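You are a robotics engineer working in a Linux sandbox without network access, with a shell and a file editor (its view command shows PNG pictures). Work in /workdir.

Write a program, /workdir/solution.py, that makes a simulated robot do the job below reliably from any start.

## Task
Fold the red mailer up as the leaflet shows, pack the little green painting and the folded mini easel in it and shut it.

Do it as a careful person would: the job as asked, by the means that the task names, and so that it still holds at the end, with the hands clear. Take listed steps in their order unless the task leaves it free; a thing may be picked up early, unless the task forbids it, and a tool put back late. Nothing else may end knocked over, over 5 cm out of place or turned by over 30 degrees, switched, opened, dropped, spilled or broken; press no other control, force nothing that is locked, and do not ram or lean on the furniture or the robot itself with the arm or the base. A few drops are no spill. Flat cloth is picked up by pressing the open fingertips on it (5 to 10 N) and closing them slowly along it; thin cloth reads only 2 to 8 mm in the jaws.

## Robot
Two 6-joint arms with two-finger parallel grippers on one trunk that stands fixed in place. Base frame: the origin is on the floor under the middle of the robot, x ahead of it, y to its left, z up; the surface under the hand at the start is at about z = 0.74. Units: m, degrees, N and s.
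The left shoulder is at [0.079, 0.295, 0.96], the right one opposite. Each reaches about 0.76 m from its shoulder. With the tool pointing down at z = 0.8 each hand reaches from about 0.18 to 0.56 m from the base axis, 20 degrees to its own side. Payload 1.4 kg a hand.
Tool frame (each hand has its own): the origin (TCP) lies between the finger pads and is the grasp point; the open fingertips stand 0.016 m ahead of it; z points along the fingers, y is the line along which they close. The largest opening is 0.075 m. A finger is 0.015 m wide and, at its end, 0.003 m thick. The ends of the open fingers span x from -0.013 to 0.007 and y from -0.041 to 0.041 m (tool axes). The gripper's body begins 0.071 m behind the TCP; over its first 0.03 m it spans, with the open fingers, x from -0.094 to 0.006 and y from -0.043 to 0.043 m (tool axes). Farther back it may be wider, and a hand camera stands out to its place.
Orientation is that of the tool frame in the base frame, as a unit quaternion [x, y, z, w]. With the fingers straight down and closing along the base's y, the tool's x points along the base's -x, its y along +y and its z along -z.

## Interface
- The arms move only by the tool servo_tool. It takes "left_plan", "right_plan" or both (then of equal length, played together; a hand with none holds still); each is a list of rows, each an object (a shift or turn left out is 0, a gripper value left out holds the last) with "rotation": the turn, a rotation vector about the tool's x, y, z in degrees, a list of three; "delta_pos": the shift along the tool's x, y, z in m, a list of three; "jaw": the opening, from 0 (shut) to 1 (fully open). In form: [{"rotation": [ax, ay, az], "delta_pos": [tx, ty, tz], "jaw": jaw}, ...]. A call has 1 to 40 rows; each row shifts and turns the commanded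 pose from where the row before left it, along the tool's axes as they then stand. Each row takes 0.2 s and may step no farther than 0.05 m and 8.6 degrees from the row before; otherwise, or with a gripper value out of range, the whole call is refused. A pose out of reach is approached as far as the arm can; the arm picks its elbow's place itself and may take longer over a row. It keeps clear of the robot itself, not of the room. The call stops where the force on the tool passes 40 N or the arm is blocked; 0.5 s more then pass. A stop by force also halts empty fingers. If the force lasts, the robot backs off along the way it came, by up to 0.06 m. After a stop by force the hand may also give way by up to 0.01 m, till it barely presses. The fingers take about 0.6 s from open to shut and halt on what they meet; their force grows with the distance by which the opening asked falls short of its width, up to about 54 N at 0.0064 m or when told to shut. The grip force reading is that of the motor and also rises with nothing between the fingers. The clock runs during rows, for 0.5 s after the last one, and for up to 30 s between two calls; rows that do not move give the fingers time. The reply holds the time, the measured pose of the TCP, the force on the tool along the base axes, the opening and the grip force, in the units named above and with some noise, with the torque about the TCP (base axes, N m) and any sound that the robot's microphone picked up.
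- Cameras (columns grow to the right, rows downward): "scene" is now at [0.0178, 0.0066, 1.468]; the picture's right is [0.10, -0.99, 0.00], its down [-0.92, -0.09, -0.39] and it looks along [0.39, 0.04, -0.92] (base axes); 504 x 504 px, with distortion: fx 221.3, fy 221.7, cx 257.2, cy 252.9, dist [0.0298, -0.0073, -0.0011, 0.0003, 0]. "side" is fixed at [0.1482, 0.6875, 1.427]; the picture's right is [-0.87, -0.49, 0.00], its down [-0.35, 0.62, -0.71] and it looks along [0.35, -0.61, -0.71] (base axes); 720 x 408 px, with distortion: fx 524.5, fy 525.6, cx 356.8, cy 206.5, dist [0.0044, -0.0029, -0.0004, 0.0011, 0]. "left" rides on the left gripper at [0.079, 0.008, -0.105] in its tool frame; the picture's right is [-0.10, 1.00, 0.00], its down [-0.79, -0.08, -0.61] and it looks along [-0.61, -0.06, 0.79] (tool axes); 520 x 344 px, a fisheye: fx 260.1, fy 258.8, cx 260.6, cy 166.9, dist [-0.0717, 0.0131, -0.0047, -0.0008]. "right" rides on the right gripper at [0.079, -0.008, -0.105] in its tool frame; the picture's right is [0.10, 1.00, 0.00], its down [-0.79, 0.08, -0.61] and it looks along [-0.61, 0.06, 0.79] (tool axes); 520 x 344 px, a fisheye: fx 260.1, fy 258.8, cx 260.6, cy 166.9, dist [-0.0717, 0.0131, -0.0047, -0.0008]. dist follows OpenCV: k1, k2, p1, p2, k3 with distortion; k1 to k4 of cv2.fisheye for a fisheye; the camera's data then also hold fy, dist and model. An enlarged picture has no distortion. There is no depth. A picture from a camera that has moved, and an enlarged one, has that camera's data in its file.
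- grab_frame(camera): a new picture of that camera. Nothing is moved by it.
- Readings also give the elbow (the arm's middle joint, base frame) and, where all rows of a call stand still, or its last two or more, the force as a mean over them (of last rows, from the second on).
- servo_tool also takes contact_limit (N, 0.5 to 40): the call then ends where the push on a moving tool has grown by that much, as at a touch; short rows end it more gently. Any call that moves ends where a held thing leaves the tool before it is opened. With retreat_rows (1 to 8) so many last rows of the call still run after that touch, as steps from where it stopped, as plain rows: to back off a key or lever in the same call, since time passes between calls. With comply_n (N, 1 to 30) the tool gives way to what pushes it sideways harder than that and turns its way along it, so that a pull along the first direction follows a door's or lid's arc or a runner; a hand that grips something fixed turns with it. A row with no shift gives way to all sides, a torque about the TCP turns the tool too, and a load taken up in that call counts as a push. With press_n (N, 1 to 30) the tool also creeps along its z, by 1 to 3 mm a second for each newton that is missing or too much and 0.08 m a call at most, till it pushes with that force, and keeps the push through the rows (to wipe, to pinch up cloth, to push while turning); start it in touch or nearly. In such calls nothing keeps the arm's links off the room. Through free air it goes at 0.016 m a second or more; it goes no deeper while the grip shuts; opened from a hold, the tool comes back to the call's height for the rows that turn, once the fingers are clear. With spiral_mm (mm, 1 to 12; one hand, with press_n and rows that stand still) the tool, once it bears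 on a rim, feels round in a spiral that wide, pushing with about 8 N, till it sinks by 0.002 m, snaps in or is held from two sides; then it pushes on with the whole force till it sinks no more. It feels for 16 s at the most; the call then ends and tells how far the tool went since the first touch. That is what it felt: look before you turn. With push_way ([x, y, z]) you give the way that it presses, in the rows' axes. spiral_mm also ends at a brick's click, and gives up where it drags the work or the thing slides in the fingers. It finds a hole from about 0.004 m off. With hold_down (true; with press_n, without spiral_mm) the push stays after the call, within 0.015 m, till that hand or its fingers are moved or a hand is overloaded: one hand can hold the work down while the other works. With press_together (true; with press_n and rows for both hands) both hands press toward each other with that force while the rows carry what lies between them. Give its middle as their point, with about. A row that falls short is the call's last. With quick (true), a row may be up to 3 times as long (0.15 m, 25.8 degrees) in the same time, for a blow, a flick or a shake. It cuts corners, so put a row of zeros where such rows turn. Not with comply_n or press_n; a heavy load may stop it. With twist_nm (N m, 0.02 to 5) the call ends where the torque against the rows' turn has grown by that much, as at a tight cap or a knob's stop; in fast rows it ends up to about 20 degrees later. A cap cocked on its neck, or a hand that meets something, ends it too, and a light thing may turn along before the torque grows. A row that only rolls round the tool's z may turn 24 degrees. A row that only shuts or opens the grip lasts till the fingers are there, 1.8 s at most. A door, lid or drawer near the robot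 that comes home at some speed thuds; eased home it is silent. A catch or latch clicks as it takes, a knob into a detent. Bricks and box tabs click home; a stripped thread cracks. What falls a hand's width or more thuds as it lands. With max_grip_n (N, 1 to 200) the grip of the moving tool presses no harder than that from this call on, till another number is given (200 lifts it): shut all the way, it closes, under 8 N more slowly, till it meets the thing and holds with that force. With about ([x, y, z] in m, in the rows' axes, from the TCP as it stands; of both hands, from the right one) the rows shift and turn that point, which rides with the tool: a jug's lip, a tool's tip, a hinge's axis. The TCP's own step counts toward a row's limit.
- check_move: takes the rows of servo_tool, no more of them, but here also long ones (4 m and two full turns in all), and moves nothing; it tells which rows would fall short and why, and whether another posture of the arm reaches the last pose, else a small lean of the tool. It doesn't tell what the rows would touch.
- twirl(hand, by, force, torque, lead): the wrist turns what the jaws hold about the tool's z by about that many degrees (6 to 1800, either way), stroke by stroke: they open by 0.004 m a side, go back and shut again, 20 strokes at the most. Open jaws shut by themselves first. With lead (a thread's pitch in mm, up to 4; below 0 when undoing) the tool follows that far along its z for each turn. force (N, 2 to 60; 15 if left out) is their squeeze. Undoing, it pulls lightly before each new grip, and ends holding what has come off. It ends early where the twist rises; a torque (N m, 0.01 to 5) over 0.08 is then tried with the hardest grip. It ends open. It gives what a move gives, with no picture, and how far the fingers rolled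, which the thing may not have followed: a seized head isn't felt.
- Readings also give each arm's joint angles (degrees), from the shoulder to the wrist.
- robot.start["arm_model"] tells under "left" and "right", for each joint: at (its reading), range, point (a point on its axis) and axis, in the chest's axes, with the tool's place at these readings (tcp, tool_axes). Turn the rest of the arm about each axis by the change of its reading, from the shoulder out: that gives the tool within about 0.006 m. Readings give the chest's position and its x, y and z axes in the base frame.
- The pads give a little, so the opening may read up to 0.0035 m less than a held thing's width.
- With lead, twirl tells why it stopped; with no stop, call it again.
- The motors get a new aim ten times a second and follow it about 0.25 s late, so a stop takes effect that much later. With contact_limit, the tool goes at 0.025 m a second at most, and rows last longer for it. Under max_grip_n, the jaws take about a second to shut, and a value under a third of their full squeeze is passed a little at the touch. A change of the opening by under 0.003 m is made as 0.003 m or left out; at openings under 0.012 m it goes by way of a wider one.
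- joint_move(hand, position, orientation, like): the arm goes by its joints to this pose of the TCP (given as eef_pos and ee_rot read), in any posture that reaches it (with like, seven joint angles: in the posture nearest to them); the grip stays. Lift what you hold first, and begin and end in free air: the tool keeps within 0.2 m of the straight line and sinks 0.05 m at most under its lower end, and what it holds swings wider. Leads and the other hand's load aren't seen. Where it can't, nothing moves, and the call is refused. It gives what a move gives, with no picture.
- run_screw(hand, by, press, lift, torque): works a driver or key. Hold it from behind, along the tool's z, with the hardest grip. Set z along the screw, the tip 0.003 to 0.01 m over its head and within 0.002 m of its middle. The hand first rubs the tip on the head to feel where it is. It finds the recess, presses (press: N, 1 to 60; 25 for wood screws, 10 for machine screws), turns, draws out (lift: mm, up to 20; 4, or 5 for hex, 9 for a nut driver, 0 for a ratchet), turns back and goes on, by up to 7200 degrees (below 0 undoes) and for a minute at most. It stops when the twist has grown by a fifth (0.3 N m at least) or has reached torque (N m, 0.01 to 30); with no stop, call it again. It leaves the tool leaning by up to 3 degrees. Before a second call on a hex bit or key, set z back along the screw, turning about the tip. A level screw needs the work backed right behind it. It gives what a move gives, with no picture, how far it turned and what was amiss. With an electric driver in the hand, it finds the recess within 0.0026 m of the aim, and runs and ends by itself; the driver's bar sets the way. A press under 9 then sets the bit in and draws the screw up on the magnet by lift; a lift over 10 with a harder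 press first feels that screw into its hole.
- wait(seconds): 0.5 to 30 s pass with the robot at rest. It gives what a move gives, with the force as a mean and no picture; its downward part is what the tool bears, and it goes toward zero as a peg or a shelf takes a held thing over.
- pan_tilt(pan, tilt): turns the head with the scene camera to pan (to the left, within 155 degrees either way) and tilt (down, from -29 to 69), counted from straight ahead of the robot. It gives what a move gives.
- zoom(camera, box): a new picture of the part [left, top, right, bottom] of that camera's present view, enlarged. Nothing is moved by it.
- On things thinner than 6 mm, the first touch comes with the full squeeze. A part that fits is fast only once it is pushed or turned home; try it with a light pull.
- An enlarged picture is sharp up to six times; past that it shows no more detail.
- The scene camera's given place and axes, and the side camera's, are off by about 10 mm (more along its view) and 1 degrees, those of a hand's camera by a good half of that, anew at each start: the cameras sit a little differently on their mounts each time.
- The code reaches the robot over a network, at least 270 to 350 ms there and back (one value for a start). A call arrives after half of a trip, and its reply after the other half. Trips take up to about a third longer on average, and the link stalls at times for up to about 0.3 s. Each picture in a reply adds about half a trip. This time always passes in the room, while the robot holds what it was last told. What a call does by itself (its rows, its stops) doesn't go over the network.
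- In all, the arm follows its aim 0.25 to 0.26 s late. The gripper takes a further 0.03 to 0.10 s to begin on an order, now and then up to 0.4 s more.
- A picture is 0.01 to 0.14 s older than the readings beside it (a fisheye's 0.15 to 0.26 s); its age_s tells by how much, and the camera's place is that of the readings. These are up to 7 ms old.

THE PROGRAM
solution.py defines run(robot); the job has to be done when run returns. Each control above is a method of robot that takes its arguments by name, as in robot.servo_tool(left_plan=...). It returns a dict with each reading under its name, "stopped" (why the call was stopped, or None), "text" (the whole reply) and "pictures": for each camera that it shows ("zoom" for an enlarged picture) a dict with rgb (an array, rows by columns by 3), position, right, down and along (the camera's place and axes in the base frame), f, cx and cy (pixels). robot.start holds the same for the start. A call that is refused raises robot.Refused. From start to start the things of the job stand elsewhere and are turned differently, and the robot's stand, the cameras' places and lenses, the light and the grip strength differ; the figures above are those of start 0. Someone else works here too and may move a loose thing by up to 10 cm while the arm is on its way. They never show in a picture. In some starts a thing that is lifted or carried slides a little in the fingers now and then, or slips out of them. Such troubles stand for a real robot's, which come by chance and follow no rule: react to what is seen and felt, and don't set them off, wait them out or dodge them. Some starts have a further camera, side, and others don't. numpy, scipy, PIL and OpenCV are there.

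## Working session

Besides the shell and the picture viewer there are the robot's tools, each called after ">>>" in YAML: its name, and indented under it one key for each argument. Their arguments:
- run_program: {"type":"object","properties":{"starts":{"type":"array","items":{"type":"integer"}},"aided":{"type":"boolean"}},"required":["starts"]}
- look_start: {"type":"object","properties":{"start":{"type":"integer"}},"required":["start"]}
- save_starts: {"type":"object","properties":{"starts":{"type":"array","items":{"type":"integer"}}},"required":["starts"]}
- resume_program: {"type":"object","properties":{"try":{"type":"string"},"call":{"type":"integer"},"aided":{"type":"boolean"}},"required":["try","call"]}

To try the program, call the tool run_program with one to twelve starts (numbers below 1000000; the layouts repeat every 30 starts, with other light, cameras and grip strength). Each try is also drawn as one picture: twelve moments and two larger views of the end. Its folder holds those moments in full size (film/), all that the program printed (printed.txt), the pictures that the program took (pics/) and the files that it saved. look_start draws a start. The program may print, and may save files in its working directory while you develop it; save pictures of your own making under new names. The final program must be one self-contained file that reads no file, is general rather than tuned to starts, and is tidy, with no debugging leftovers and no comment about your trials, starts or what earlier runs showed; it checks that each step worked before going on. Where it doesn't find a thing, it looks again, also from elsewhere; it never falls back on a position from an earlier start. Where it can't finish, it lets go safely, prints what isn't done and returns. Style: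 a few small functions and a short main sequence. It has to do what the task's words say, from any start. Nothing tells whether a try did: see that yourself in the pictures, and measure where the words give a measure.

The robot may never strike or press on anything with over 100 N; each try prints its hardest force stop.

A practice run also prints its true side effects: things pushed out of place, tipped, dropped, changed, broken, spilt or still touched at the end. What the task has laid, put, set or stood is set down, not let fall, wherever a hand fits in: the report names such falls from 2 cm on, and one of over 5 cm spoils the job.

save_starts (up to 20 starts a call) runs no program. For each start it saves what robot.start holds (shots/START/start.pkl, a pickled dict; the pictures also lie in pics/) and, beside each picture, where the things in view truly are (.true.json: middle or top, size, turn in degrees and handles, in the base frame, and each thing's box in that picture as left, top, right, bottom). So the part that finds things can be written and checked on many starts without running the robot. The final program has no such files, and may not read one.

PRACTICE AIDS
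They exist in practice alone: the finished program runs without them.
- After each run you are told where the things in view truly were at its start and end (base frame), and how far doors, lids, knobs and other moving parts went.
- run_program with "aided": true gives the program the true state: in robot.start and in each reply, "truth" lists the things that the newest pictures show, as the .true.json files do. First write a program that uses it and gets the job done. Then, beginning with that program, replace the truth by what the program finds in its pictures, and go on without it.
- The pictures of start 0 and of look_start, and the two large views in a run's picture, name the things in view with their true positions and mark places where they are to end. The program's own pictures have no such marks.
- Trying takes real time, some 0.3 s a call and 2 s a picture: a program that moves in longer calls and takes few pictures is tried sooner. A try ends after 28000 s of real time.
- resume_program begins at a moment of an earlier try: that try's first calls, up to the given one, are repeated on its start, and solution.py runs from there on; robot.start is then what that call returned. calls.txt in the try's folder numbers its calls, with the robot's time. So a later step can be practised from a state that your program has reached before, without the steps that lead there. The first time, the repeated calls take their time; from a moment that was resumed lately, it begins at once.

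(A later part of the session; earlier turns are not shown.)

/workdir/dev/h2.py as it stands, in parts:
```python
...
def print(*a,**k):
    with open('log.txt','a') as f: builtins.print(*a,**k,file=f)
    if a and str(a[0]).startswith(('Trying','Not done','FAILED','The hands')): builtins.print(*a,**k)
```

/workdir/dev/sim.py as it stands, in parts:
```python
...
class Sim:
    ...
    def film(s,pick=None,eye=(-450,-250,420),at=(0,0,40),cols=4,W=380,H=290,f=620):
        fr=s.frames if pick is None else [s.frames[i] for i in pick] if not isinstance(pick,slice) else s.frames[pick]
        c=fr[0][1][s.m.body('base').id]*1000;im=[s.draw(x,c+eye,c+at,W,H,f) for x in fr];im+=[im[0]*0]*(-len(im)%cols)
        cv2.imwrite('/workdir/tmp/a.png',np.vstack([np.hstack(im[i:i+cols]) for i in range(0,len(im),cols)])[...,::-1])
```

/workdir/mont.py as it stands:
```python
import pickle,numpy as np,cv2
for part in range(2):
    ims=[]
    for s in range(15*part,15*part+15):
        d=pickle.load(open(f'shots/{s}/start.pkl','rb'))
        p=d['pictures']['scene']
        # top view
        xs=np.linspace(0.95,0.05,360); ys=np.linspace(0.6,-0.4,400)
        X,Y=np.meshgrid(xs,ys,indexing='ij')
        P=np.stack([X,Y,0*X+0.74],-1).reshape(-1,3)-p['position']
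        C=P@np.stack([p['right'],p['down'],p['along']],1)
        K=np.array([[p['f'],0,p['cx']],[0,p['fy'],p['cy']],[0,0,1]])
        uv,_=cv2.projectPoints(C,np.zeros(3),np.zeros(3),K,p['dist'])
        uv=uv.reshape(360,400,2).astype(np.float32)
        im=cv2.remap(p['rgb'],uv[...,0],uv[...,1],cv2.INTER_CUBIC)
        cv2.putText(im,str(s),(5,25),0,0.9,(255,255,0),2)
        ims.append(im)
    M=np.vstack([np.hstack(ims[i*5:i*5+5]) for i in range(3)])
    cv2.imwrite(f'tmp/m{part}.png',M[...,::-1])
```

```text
truly, at the start (base frame, m): red mailer middle [0.46, 0.263, 0.741], turned -105.0 degrees; little green painting middle [0.465, -0.002, 0.748], turned -82.0 degrees; red mailer inside top [0.464, 0.262, 0.743], turned -105.0 degrees; folded mini easel middle [0.626, -0.004, 0.749], turned -88.0 degrees; red mailer front wall middle [0.378, 0.286, 0.741], turned to 0.0 degrees (shut 90.0, open 0.0); red mailer right front ear middle [0.35, 0.179, 0.741], turned to -0.0 degrees (shut 90.0, open 0.0); red mailer left front ear middle [0.407, 0.391, 0.741], turned to -0.0 degrees (shut 90.0, open 0.0); red mailer right outer wall middle [0.429, 0.149, 0.741], turned to -0.0 degrees (shut 90.0, open 0.0); red mailer right wall top middle [0.421, 0.117, 0.741], turned to 0.0 degrees (shut 90.0, open 0.0); red mailer left outer wall middle [0.491, 0.377, 0.741], turned to -0.0 degrees (shut 90.0, open 0.0); red mailer right inner wall middle [0.412, 0.086, 0.741], turned to 0.0 degrees (shut 90.0, open 0.0); red mailer back wall middle [0.543, 0.24, 0.741], turned to -0.0 degrees (shut 90.0, open 0.0); red mailer left wall top middle [0.5, 0.409, 0.741], turned to 0.0 degrees (shut 90.0, open 0.0); red mailer right back ear middle [0.513, 0.135, 0.741], turned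 to 0.0 degrees (shut 90.0, open 0.0); catch beaker middle [0.385, 0.515, 0.775], turned -90.0 degrees; red mailer left inner wall middle [0.508, 0.44, 0.741], turned to 0.0 degrees (shut 90.0, open 0.0)
truly, at the end (base frame, m): red mailer middle [0.414, 0.005, 0.741], turned -89.0 degrees; little green painting middle [0.413, -0.022, 0.751], turned -92.0 degrees; red mailer inside top [0.418, 0.005, 0.743], turned -89.0 degrees; folded mini easel middle [0.423, 0.037, 0.752], turned -89.0 degrees; catch beaker middle [0.385, 0.515, 0.775], turned -90.0 degrees; thumb nut middle [0.481, 0.515, 0.757], turned -90.0 degrees; thumb nut middle [0.533, 0.515, 0.757], turned -90.0 degrees; spacer tube middle [0.579, 0.515, 0.787], turned -90.0 degrees; peg board middle [0.555, 0.515, 0.753], turned -90.0 degrees; drain hopper middle [0.385, 0.74, 0.765], turned -90.0 degrees; red mailer left wall top middle [0.413, 0.09, 0.8], turned to 92.6 degrees (shut 90.0, open 0.0); red mailer right wall top middle [0.415, -0.081, 0.801], turned to 86.9 degrees (shut 90.0, open 0.0); red mailer left front ear middle [0.382, 0.089, 0.77], turned to 89.6 degrees (shut 90.0, open 0.0); red mailer right front ear middle [0.383, -0.081, 0.77], turned to 89.5 degrees (shut 90.0, open 0.0); red mailer left outer wall middle [0.413, 0.093, 0.771], turned to 89.5 degrees (shut 90.0, open 0.0); spacer tube middle [0.629, 0.515, 0.787], turned -90.0 degrees
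truly, parts that move: red mailer front wall turns from 90 (shut) to 0 (open) degrees: 0 at the start, -0.1 to 160.6 on the way, 89.3 at the end; red mailer right front ear turns from 90 (shut) to 0 (open) degrees: -0 at the start, -77.2 to 172 on the way, 89.5 at the end; red mailer left front ear turns from 90 (shut) to 0 (open) degrees: -0 at the start, -77.2 to 172 on the way, 89.6 at the end; red mailer right outer wall turns from 90 (shut) to 0 (open) degrees: -0 at the start, -0.1 to 90.4 on the way, 89.5 at the end; red mailer right wall top turns from 90 (shut) to 0 (open) degrees: 0 at the start, 0 to 93.5 on the way, 86.9 at the end; red mailer left outer wall turns from 90 (shut) to 0 (open) degrees: -0 at the start, -0.1 to 90.5 on the way, 89.5 at the end; red mailer right inner wall turns from 90 (shut) to 0 (open) degrees: 0 at the start, 0 to 110.7 on the way, 92.4 at the end; red mailer back wall turns from 90 (shut) to 0 (open) degrees: -0 at the start, -0 to 92.4 on the way, 90.9 at the end

start 208: the program ran to its end; ended at 1164 s after 527 calls; force stops 0; side effects: none; picture: runs/113_start208/film.png
truly, at the start (base frame, m): red mailer middle [0.451, 0.143, 0.741], turned -94.0 degrees; little green painting middle [0.535, -0.204, 0.748], turned 55.0 degrees; red mailer inside top [0.455, 0.142, 0.743], turned -94.0 degrees; folded mini easel middle [0.655, -0.156, 0.749], turned 100.0 degrees; red mailer front wall middle [0.365, 0.148, 0.741], turned to 0.0 degrees (shut 90.0, open 0.0); red mailer right front ear middle [0.359, 0.039, 0.741], turned to -0.0 degrees (shut 90.0, open 0.0); red mailer left front ear middle [0.373, 0.258, 0.741], turned to -0.0 degrees (shut 90.0, open 0.0); red mailer right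 outer wall middle [0.443, 0.025, 0.741], turned to -0.0 degrees (shut 90.0, open 0.0); red mailer right wall top middle [0.441, -0.008, 0.741], turned to 0.0 degrees (shut 90.0, open 0.0); red mailer left outer wall middle [0.458, 0.261, 0.741], turned to -0.0 degrees (shut 90.0, open 0.0); red mailer right inner wall middle [0.439, -0.04, 0.741], turned to 0.0 degrees (shut 90.0, open 0.0); red mailer back wall middle [0.537, 0.137, 0.741], turned to -0.0 degrees (shut 90.0, open 0.0); red mailer left wall top middle [0.46, 0.293, 0.741], turned to 0.0 degrees (shut 90.0, open 0.0); red mailer right back ear middle [0.528, 0.028, 0.741], turned to 0.0 degrees (shut 90.0, open 0.0); red mailer left inner wall middle [0.462, 0.326, 0.741], turned to 0.0 degrees (shut 90.0, open 0.0); red mailer left back ear middle [0.542, 0.247, 0.741], turned to 0.0 degrees (shut 90.0, open 0.0)
truly, at the end (base frame, m): red mailer middle [0.417, 0.002, 0.741], turned -94.0 degrees; little green painting middle [0.417, -0.025, 0.751], turned 86.0 degrees; red mailer inside top [0.421, 0.002, 0.743], turned -94.0 degrees; folded mini easel middle [0.419, 0.029, 0.752], turned 89.0 degrees; catch beaker middle [0.435, 0.415, 0.775], turned -90.0 degrees; thumb nut middle [0.531, 0.415, 0.757], turned -90.0 degrees; drain hopper middle [0.435, 0.64, 0.765], turned -90.0 degrees; thumb nut middle [0.583, 0.415, 0.757], turned -90.0 degrees; red mailer left wall top middle [0.423, 0.087, 0.801], turned to 90.1 degrees (shut 90.0, open 0.0); red mailer left front ear middle [0.391, 0.089, 0.77], turned to 89.5 degrees (shut 90.0, open 0.0); spacer tube middle [0.629, 0.415, 0.787], turned -90.0 degrees; peg board middle [0.605, 0.415, 0.753], turned -90.0 degrees; red mailer left outer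 wall middle [0.423, 0.091, 0.771], turned to 89.5 degrees (shut 90.0, open 0.0); red mailer right wall top middle [0.411, -0.083, 0.8], turned to 91.6 degrees (shut 90.0, open 0.0); red mailer left inner wall middle [0.422, 0.083, 0.771], turned to 89.2 degrees (shut 90.0, open 0.0); red mailer right front ear middle [0.38, -0.081, 0.77], turned to 89.5 degrees (shut 90.0, open 0.0)
truly, parts that move: red mailer front wall turns from 90 (shut) to 0 (open) degrees: 0 at the start, 0 to 158.9 on the way, 89.3 at the end; red mailer right front ear turns from 90 (shut) to 0 (open) degrees: -0 at the start, -71.8 to 172 on the way, 89.5 at the end; red mailer left front ear turns from 90 (shut) to 0 (open) degrees: -0 at the start, -71.8 to 172 on the way, 89.5 at the end; red mailer right outer wall turns from 90 (shut) to 0 (open) degrees: -0 at the start, -0.1 to 90.5 on the way, 89.5 at the end; red mailer right wall top turns from 90 (shut) to 0 (open) degrees: 0 at the start, -0.1 to 97.2 on the way, 91.6 at the end; red mailer left outer wall turns from 90 (shut) to 0 (open) degrees: -0 at the start, -0 to 90.4 on the way, 89.5 at the end; red mailer right inner wall turns from 90 (shut) to 0 (open) degrees: 0 at the start, 0 to 108.5 on the way, 87.7 at the end; red mailer back wall turns from 90 (shut) to 0 (open) degrees: -0 at the start, -0 to 92.4 on the way, 90.9 at the end

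start 182: the program ran to its end; ended at 1146 s after 512 calls; force stops 0; side effects: none; picture: runs/113_start182/film.png
truly, at the start (base frame, m): red mailer middle [0.495, 0.261, 0.741], turned -75.0 degrees; little green painting middle [0.464, -0.078, 0.748], turned -67.0 degrees; red mailer inside top [0.499, 0.262, 0.743], turned -75.0 degrees; folded mini easel middle [0.581, -0.082, 0.749], turned -31.0 degrees; red mailer front wall middle [0.413, 0.238, 0.741], turned to 0.0 degrees (shut 90.0, open 0.0); red mailer left front ear middle [0.384, 0.345, 0.741], turned to -0.0 degrees (shut 90.0, open 0.0); red mailer left outer wall middle [0.464, 0.375, 0.741], turned to -0.0 degrees (shut 90.0, open 0.0); red mailer right front ear middle [0.443, 0.133, 0.741], turned to -0.0 degrees (shut 90.0, open 0.0); red mailer left wall top middle [0.455, 0.407, 0.741], turned to 0.0 degrees (shut 90.0, open 0.0); red mailer left inner wall middle [0.447, 0.438, 0.741], turned to 0.0 degrees (shut 90.0, open 0.0); red mailer right outer wall middle [0.527, 0.147, 0.741], turned to -0.0 degrees (shut 90.0, open 0.0); catch beaker middle [0.435, 0.515, 0.775], turned -90.0 degrees; red mailer back wall middle [0.578, 0.284, 0.741], turned to -0.0 degrees (shut 90.0, open 0.0); red mailer left back ear middle [0.548, 0.39, 0.741], turned to 0.0 degrees (shut 90.0, open 0.0); red mailer right wall top middle [0.535, 0.116, 0.741], turned to 0.0 degrees (shut 90.0, open 0.0); red mailer right inner wall middle [0.544, 0.085, 0.741], turned to 0.0 degrees (shut 90.0, open 0.0)
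truly, at the end (base frame, m): red mailer middle [0.409, 0.004, 0.741], turned -91.0 degrees; little green painting middle [0.41, -0.025, 0.751], turned -91.0 degrees; red mailer inside top [0.413, 0.004, 0.743], turned -91.0 degrees; folded mini easel middle [0.418, 0.037, 0.752], turned -89.0 degrees; catch beaker middle [0.435, 0.515, 0.775], turned -90.0 degrees; thumb nut middle [0.531, 0.515, 0.757], turned -90.0 degrees; thumb nut middle [0.583, 0.515, 0.757], turned -90.0 degrees; red mailer left wall top middle [0.41, 0.089, 0.8], turned to 92.7 degrees (shut 90.0, open 0.0); red mailer left front ear middle [0.378, 0.089, 0.77], turned to 89.5 degrees (shut 90.0, open 0.0); red mailer right wall top middle [0.408, -0.082, 0.801], turned to 89.9 degrees (shut 90.0, open 0.0); drain hopper middle [0.435, 0.74, 0.765], turned -90.0 degrees; red mailer right front ear middle [0.376, -0.081, 0.77], turned to 89.5 degrees (shut 90.0, open 0.0); red mailer left outer wall middle [0.41, 0.092, 0.771], turned to 89.5 degrees (shut 90.0, open 0.0); red mailer right outer wall middle [0.408, -0.085, 0.771], turned to 89.5 degrees (shut 90.0, open 0.0); red mailer left inner wall middle [0.41, 0.085, 0.771], turned to 86.6 degrees (shut 90.0, open 0.0); spacer tube middle [0.629, 0.515, 0.787], turned -90.0 degrees
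truly, parts that move: red mailer front wall turns from 90 (shut) to 0 (open) degrees: 0 at the start, 0 to 157 on the way, 89.3 at the end; red mailer left front ear turns from 90 (shut) to 0 (open) degrees: -0 at the start, -65.7 to 172 on the way, 89.5 at the end; red mailer left outer wall turns from 90 (shut) to 0 (open) degrees: -0 at the start, -0 to 90.5 on the way, 89.5 at the end; red mailer right front ear turns from 90 (shut) to 0 (open) degrees: -0 at the start, -65.7 to 172 on the way, 89.5 at the end; red mailer left wall top turns from 90 (shut) to 0 (open) degrees: 0 at the start, -0.1 to 98.9 on the way, 92.7 at the end; red mailer left inner wall turns from 90 (shut) to 0 (open) degrees: 0 at the start, -0.1 to 108.1 on the way, 86.6 at the end; red mailer right outer wall turns from 90 (shut) to 0 (open) degrees: -0 at the start, -0 to 90.5 on the way, 89.5 at the end; red mailer back wall turns from 90 (shut) to 0 (open) degrees: -0 at the start, -0 to 92.4 on the way, 90.9 at the end

start 184: the program ran to its end; ended at 1152 s after 528 calls; force stops 0; side effects: none; picture: runs/113_start184/film.png
truly, at the start (base frame, m): red mailer middle [0.392, 0.179, 0.741], turned -72.0 degrees; little green painting middle [0.411, -0.176, 0.748], turned -127.0 degrees; red mailer inside top [0.396, 0.18, 0.743], turned -72.0 degrees; folded mini easel middle [0.686, -0.047, 0.749], turned -78.0 degrees; red mailer right front ear middle [0.345, 0.048, 0.741], turned to -0.0 degrees (shut 90.0, open 0.0); red mailer right inner wall middle [0.449, 0.005, 0.741], turned to 0.0 degrees (shut 90.0, open 0.0); red mailer front wall middle [0.31, 0.152, 0.741], turned to 0.0 degrees (shut 90.0, open 0.0); red mailer right wall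 top middle [0.439, 0.035, 0.741], turned to 0.0 degrees (shut 90.0, open 0.0); red mailer left front ear middle [0.277, 0.257, 0.741], turned to -0.0 degrees (shut 90.0, open 0.0); red mailer right outer wall middle [0.428, 0.067, 0.741], turned to -0.0 degrees (shut 90.0, open 0.0); red mailer left outer wall middle [0.355, 0.291, 0.741], turned to -0.0 degrees (shut 90.0, open 0.0); red mailer left wall top middle [0.345, 0.322, 0.741], turned to 0.0 degrees (shut 90.0, open 0.0); red mailer left inner wall middle [0.335, 0.353, 0.741], turned to 0.0 degrees (shut 90.0, open 0.0); red mailer back wall middle [0.474, 0.205, 0.741], turned to -0.0 degrees (shut 90.0, open 0.0); red mailer left back ear middle [0.439, 0.309, 0.741], turned to 0.0 degrees (shut 90.0, open 0.0); red mailer right back ear middle [0.506, 0.1, 0.741], turned to 0.0 degrees (shut 90.0, open 0.0)
truly, at the end (base frame, m): red mailer middle [0.415, 0.012, 0.741], turned -92.0 degrees; little green painting middle [0.419, -0.015, 0.751], turned -91.0 degrees; red mailer inside top [0.419, 0.012, 0.743], turned -92.0 degrees; folded mini easel middle [0.425, 0.045, 0.752], turned -91.0 degrees; catch beaker middle [0.385, 0.465, 0.775], turned -90.0 degrees; thumb nut middle [0.481, 0.465, 0.757], turned -90.0 degrees; thumb nut middle [0.533, 0.465, 0.757], turned -90.0 degrees; drain hopper middle [0.385, 0.69, 0.765], turned -90.0 degrees; spacer tube middle [0.579, 0.465, 0.787], turned -90.0 degrees; peg board middle [0.555, 0.465, 0.753], turned -90.0 degrees; red mailer left wall top middle [0.418, 0.097, 0.8], turned to 92.6 degrees (shut 90.0, open 0.0); red mailer left front ear middle [0.386, 0.098, 0.77], turned to 89.5 degrees (shut 90.0, open 0.0); red mailer left outer wall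 middle [0.418, 0.1, 0.771], turned to 89.5 degrees (shut 90.0, open 0.0); spacer tube middle [0.629, 0.465, 0.787], turned -90.0 degrees; red mailer right wall top middle [0.413, -0.073, 0.801], turned to 82.2 degrees (shut 90.0, open 0.0); red mailer left inner wall middle [0.418, 0.093, 0.771], turned to 86.7 degrees (shut 90.0, open 0.0)
truly, parts that move: red mailer right front ear turns from 90 (shut) to 0 (open) degrees: -0 at the start, -65.9 to 172 on the way, 89.5 at the end; red mailer right inner wall turns from 90 (shut) to 0 (open) degrees: 0 at the start, 0 to 111.3 on the way, 97 at the end; red mailer front wall turns from 90 (shut) to 0 (open) degrees: 0 at the start, 0 to 157.1 on the way, 89.3 at the end; red mailer right wall top turns from 90 (shut) to 0 (open) degrees: 0 at the start, 0 to 95.5 on the way, 82.2 at the end; red mailer left front ear turns from 90 (shut) to 0 (open) degrees: -0 at the start, -65.9 to 172 on the way, 89.5 at the end; red mailer right outer wall turns from 90 (shut) to 0 (open) degrees: -0 at the start, -0 to 90.5 on the way, 89.6 at the end; red mailer left outer wall turns from 90 (shut) to 0 (open) degrees: -0 at the start, -0 to 90.4 on the way, 89.5 at the end; red mailer left wall top turns from 90 (shut) to 0 (open) degrees: 0 at the start, -0.1 to 98.9 on the way, 92.6 at the end

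start 191: the program ran to its end; ended at 1150 s after 517 calls; force stops 0; side effects: none; picture: runs/113_start191/film.png
truly, at the start (base frame, m): red mailer middle [0.429, 0.031, 0.741], turned -59.0 degrees; little green painting middle [0.661, -0.153, 0.748], turned -136.0 degrees; red mailer inside top [0.432, 0.033, 0.743], turned -59.0 degrees; folded mini easel middle [0.363, -0.212, 0.749], turned -133.0 degrees; red mailer right front ear middle [0.413, -0.107, 0.741], turned to -0.0 degrees (shut 90.0, open 0.0); red mailer left front ear middle [0.299, 0.081, 0.741], turned to -0.0 degrees (shut 90.0, open 0.0); red mailer left outer wall middle [0.367, 0.132, 0.741], turned to -0.0 degrees (shut 90.0, open 0.0); red mailer left wall top middle [0.35, 0.16, 0.741], turned to 0.0 degrees (shut 90.0, open 0.0); red mailer right inner wall middle [0.523, -0.126, 0.741], turned to 0.0 degrees (shut 90.0, open 0.0); red mailer right wall top middle [0.507, -0.098, 0.741], turned to 0.0 degrees (shut 90.0, open 0.0); red mailer left inner wall middle [0.334, 0.187, 0.741], turned to 0.0 degrees (shut 90.0, open 0.0); red mailer right outer wall middle [0.49, -0.07, 0.741], turned to -0.0 degrees (shut 90.0, open 0.0); red mailer front wall middle [0.355, -0.014, 0.741], turned to 0.0 degrees (shut 90.0, open 0.0); red mailer left back ear middle [0.444, 0.168, 0.741], turned to 0.0 degrees (shut 90.0, open 0.0); red mailer back wall middle [0.502, 0.075, 0.741], turned to -0.0 degrees (shut 90.0, open 0.0); red mailer right back ear middle [0.558, -0.02, 0.741], turned to 0.0 degrees (shut 90.0, open 0.0)
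truly, at the end (base frame, m): red mailer middle [0.405, 0.006, 0.741], turned -90.0 degrees; little green painting middle [0.407, -0.021, 0.751], turned -89.0 degrees; red mailer inside top [0.409, 0.006, 0.743], turned -90.0 degrees; folded mini easel middle [0.413, 0.038, 0.752], turned -88.0 degrees; catch beaker middle [0.385, 0.365, 0.775], turned -90.0 degrees; drain hopper middle [0.385, 0.59, 0.765], turned -90.0 degrees; thumb nut middle [0.481, 0.365, 0.757], turned -90.0 degrees; thumb nut middle [0.533, 0.365, 0.757], turned -90.0 degrees; spacer tube middle [0.579, 0.365, 0.787], turned -90.0 degrees; peg board middle [0.555, 0.365, 0.753], turned -90.0 degrees; red mailer left wall top middle [0.404, 0.091, 0.8], turned to 92.8 degrees (shut 90.0, open 0.0); red mailer left front ear middle [0.372, 0.091, 0.77], turned to 89.5 degrees (shut 90.0, open 0.0); red mailer right wall top middle [0.405, -0.08, 0.801], turned to 88.6 degrees (shut 90.0, open 0.0); red mailer left outer wall middle [0.404, 0.094, 0.771], turned to 89.5 degrees (shut 90.0, open 0.0); red mailer right front ear middle [0.373, -0.08, 0.77], turned to 89.5 degrees (shut 90.0, open 0.0); red mailer left inner wall middle [0.404, 0.087, 0.771], turned to 86.5 degrees (shut 90.0, open 0.0)
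truly, parts that move: red mailer right front ear turns from 90 (shut) to 0 (open) degrees: -0 at the start, -66.9 to 172 on the way, 89.5 at the end; red mailer left front ear turns from 90 (shut) to 0 (open) degrees: -0 at the start, -66.9 to 172 on the way, 89.5 at the end; red mailer left outer wall turns from 90 (shut) to 0 (open) degrees: -0 at the start, -0 to 90.5 on the way, 89.5 at the end; red mailer left wall top turns from 90 (shut) to 0 (open) degrees: 0 at the start, -0.1 to 98.4 on the way, 92.8 at the end; red mailer right inner wall turns from 90 (shut) to 0 (open) degrees: 0 at the start, 0 to 111.3 on the way, 90.7 at the end; red mailer right wall top turns from 90 (shut) to 0 (open) degrees: 0 at the start, -0.1 to 92 on the way, 88.6 at the end; red mailer left inner wall turns from 90 (shut) to 0 (open) degrees: 0 at the start, 0 to 109.3 on the way, 86.5 at the end; red mailer right outer wall turns from 90 (shut) to 0 (open) degrees: -0 at the start, -0.1 to 90.5 on the way, 89.5 at the end

start 194: the program ran to its end; ended at 1166 s after 536 calls; force stops 1, the hardest at 40 N; side effects: none; picture: runs/113_start194/film.png
truly, at the start (base frame, m): red mailer middle [0.397, 0.016, 0.741], turned -98.0 degrees; little green painting middle [0.405, -0.271, 0.748], turned 179.0 degrees; red mailer inside top [0.401, 0.016, 0.743], turned -98.0 degrees; folded mini easel middle [0.51, -0.235, 0.749], turned -61.0 degrees; red mailer front wall middle [0.312, 0.029, 0.741], turned to 0.0 degrees (shut 90.0, open 0.0); red mailer right inner wall middle [0.37, -0.165, 0.741], turned to 0.0 degrees (shut 90.0, open 0.0); red mailer left front ear middle [0.329, 0.137, 0.741], turned to -0.0 degrees (shut 90.0,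 open 0.0); red mailer right front ear middle [0.297, -0.08, 0.741], turned to -0.0 degrees (shut 90.0, open 0.0); red mailer right wall top middle [0.375, -0.133, 0.741], turned to 0.0 degrees (shut 90.0, open 0.0); red mailer right outer wall middle [0.38, -0.1, 0.741], turned to -0.0 degrees (shut 90.0, open 0.0); red mailer left outer wall middle [0.414, 0.133, 0.741], turned to -0.0 degrees (shut 90.0, open 0.0); red mailer left wall top middle [0.419, 0.166, 0.741], turned to 0.0 degrees (shut 90.0, open 0.0); red mailer right back ear middle [0.465, -0.104, 0.741], turned to 0.0 degrees (shut 90.0, open 0.0); red mailer back wall middle [0.482, 0.004, 0.741], turned to -0.0 degrees (shut 90.0, open 0.0); red mailer left inner wall middle [0.423, 0.198, 0.741], turned to 0.0 degrees (shut 90.0, open 0.0); red mailer left back ear middle [0.496, 0.113, 0.741], turned to 0.0 degrees (shut 90.0, open 0.0)
truly, at the end (base frame, m): red mailer middle [0.403, 0.005, 0.741], turned -91.0 degrees; little green painting middle [0.402, -0.021, 0.751], turned 89.0 degrees; red mailer inside top [0.407, 0.005, 0.743], turned -91.0 degrees; folded mini easel middle [0.412, 0.039, 0.752], turned -90.0 degrees; catch beaker middle [0.335, 0.315, 0.775], turned -90.0 degrees; drain hopper middle [0.335, 0.54, 0.765], turned -90.0 degrees; thumb nut middle [0.431, 0.315, 0.757], turned -90.0 degrees; thumb nut middle [0.483, 0.315, 0.757], turned -90.0 degrees; spacer tube middle [0.529, 0.315, 0.787], turned -90.0 degrees; peg board middle [0.505, 0.315, 0.753], turned -90.0 degrees; spacer tube middle [0.579, 0.315, 0.787], turned -90.0 degrees; red mailer left wall top middle [0.404, 0.09, 0.801], turned to 90.3 degrees (shut 90.0, open 0.0); red mailer left front ear middle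 [0.373, 0.09, 0.77], turned to 89.5 degrees (shut 90.0, open 0.0); red mailer right wall top middle [0.401, -0.081, 0.801], turned to 85.7 degrees (shut 90.0, open 0.0); red mailer left outer wall middle [0.405, 0.093, 0.771], turned to 89.5 degrees (shut 90.0, open 0.0); red mailer right front ear middle [0.369, -0.08, 0.77], turned to 89.5 degrees (shut 90.0, open 0.0)
truly, parts that move: red mailer front wall turns from 90 (shut) to 0 (open) degrees: 0 at the start, 0 to 160 on the way, 89.3 at the end; red mailer right inner wall turns from 90 (shut) to 0 (open) degrees: 0 at the start, 0 to 112.4 on the way, 93.5 at the end; red mailer left front ear turns from 90 (shut) to 0 (open) degrees: -0 at the start, -75.4 to 172 on the way, 89.5 at the end; red mailer right front ear turns from 90 (shut) to 0 (open) degrees: -0 at the start, -75.4 to 172 on the way, 89.5 at the end; red mailer right wall top turns from 90 (shut) to 0 (open) degrees: 0 at the start, 0 to 93.4 on the way, 85.7 at the end; red mailer right outer wall turns from 90 (shut) to 0 (open) degrees: -0 at the start, -0.1 to 90.5 on the way, 89.5 at the end; red mailer left outer wall turns from 90 (shut) to 0 (open) degrees: -0 at the start, -0 to 90.5 on the way, 89.5 at the end; red mailer left wall top turns from 90 (shut) to 0 (open) degrees: 0 at the start, 0 to 98.7 on the way, 90.3 at the end
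Trying again: the easel is not in the hand.
```

```bash
cd /workdir && ls runs | tail -20 && ls runs/113_start195 runs/113_start195/film && cat dev/mont.py
```

```text
112_start157
112_start158
112_start162
112_start163
112_start167
112_start173
112_start176
112_start179
113_start182
113_start184
113_start191
113_start194
113_start195
113_start196
113_start198
113_start200
113_start202
113_start204
113_start207
113_start208
runs/113_start195:
calls.txt
film
film.png
pics
printed.txt
solution.py

runs/113_start195/film:
00_0s.png
01_30s.png
02_87s.png
03_127s.png
04_180s.png
05_259s.png
06_410s.png
07_575s.png
08_714s.png
09_838s.png
10_1044s.png
11_1162s.png
import sys,cv2,numpy as np,glob
def mont(files,cols,out='/workdir/tmp/a.png',w=None):
    I=[cv2.imread(f) for f in files]
    if w: I=[cv2.resize(i,(w,int(i.shape[0]*w/i.shape[1])),interpolation=cv2.INTER_AREA) for i in I]
    H=max(i.shape[0] for i in I);W=max(i.shape[1] for i in I)
    rows=(len(I)+cols-1)//cols
    M=np.zeros((H*rows,W*cols,3),np.uint8)
    for k,(i,f) in enumerate(zip(I,files)):
        cv2.putText(i,f.split('/')[-1][:-4],(3,14),0,.5,(0,255,255))
        M[k//cols*H:k//cols*H+i.shape[0],k%cols*W:k%cols*W+i.shape[1]]=i
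    cv2.imwrite(out,M)
if __name__=='__main__':
    mont(sys.argv[3:],int(sys.argv[1]),w=int(sys.argv[2]))
```

View /workdir/runs/113_start195/film.png

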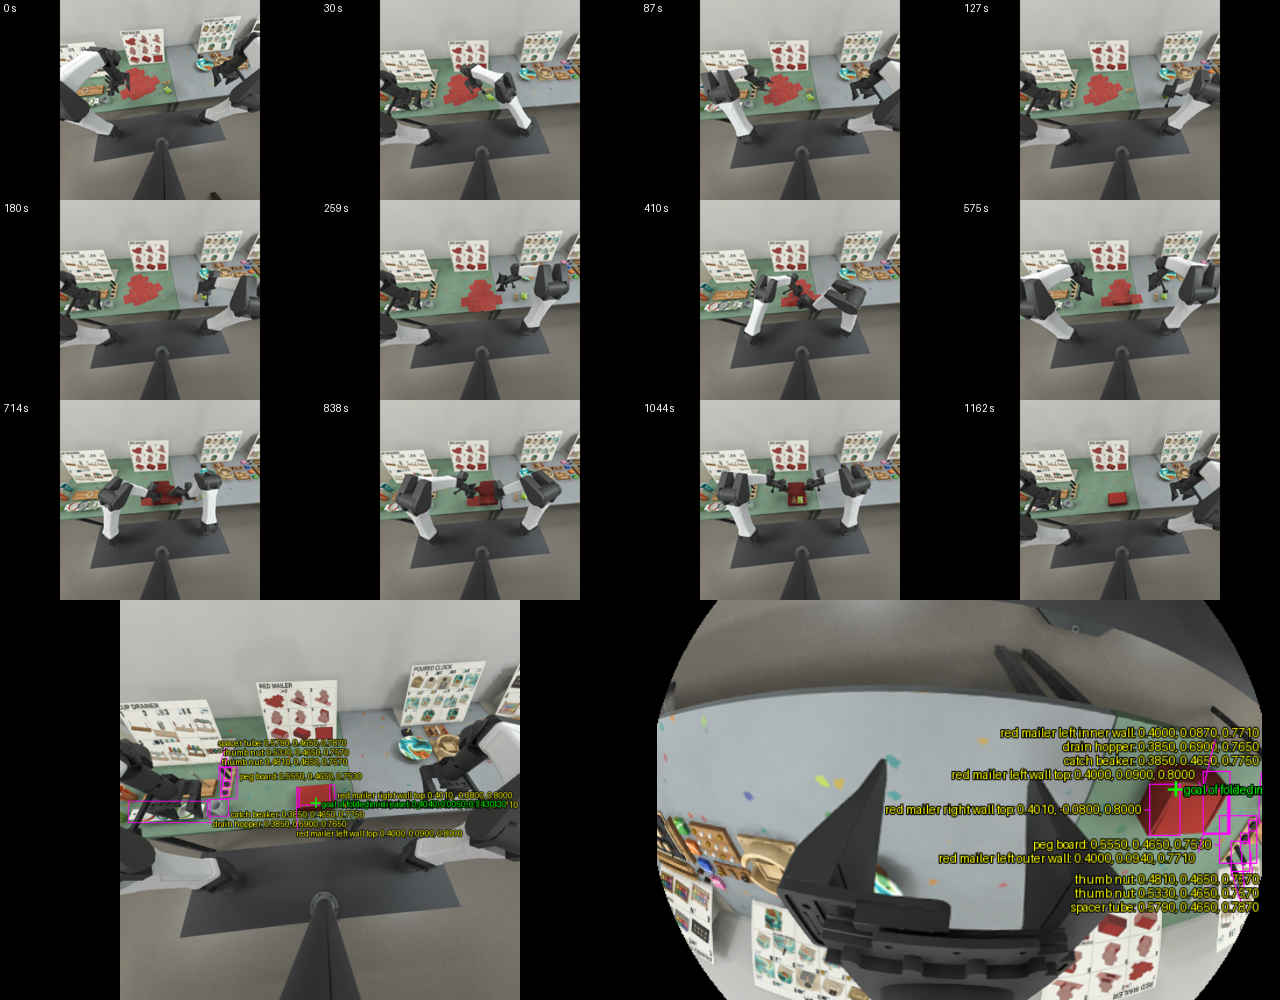

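```bash
cd /workdir && python3 -c "
import cv2
print(cv2.imread('runs/113_start195/film.png').shape, cv2.imread('runs/113_start195/film/11_1162s.png').shape)"; ls runs/113_start195/pics | tail -8; cat runs/113_start195/printed.txt; cmp solution.py runs/113_start195/solution.py && echo same
```

```text
(1000, 1280, 3) (400, 640, 3)
546_zoom.json
546_zoom.png
547_zoom.json
547_zoom.png
572_zoom.json
572_zoom.png
575_right.json
575_right.png
same
```

```bash
cd /workdir && cat > tmp/endm.py <<'E'
import sys,glob,cv2,numpy as np
run,kind,out=sys.argv[1],sys.argv[2],sys.argv[3]
I=[]
for d in sorted(glob.glob(f'runs/{run}_start*')):
    f=sorted(glob.glob(f'{d}/pics/*_{kind}.png'),key=lambda s:int(s.split('/')[-1].split('_')[0]))[-1]
    i=cv2.imread(f); w=400
    i=cv2.resize(i,(w,int(i.shape[0]*w/i.shape[1])),interpolation=cv2.INTER_AREA)
    cv2.putText(i,d.split('start')[-1]+' '+f.split('/')[-1][:-4],(3,14),0,.5,(0,255,255))
    I.append(i)
H=max(i.shape[0] for i in I);cols=4;rows=(len(I)+3)//4
M=np.zeros((H*rows,400*cols,3),np.uint8)
for k,i in enumerate(I): M[k//cols*H:k//cols*H+i.shape[0],k%cols*400:k%cols*400+400]=i
cv2.imwrite(out,M)
E
python3 tmp/endm.py 113 zoom tmp/end_zoom.png; python3 tmp/endm.py 113 right tmp/end_right.png
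```

```text
(no output)
```

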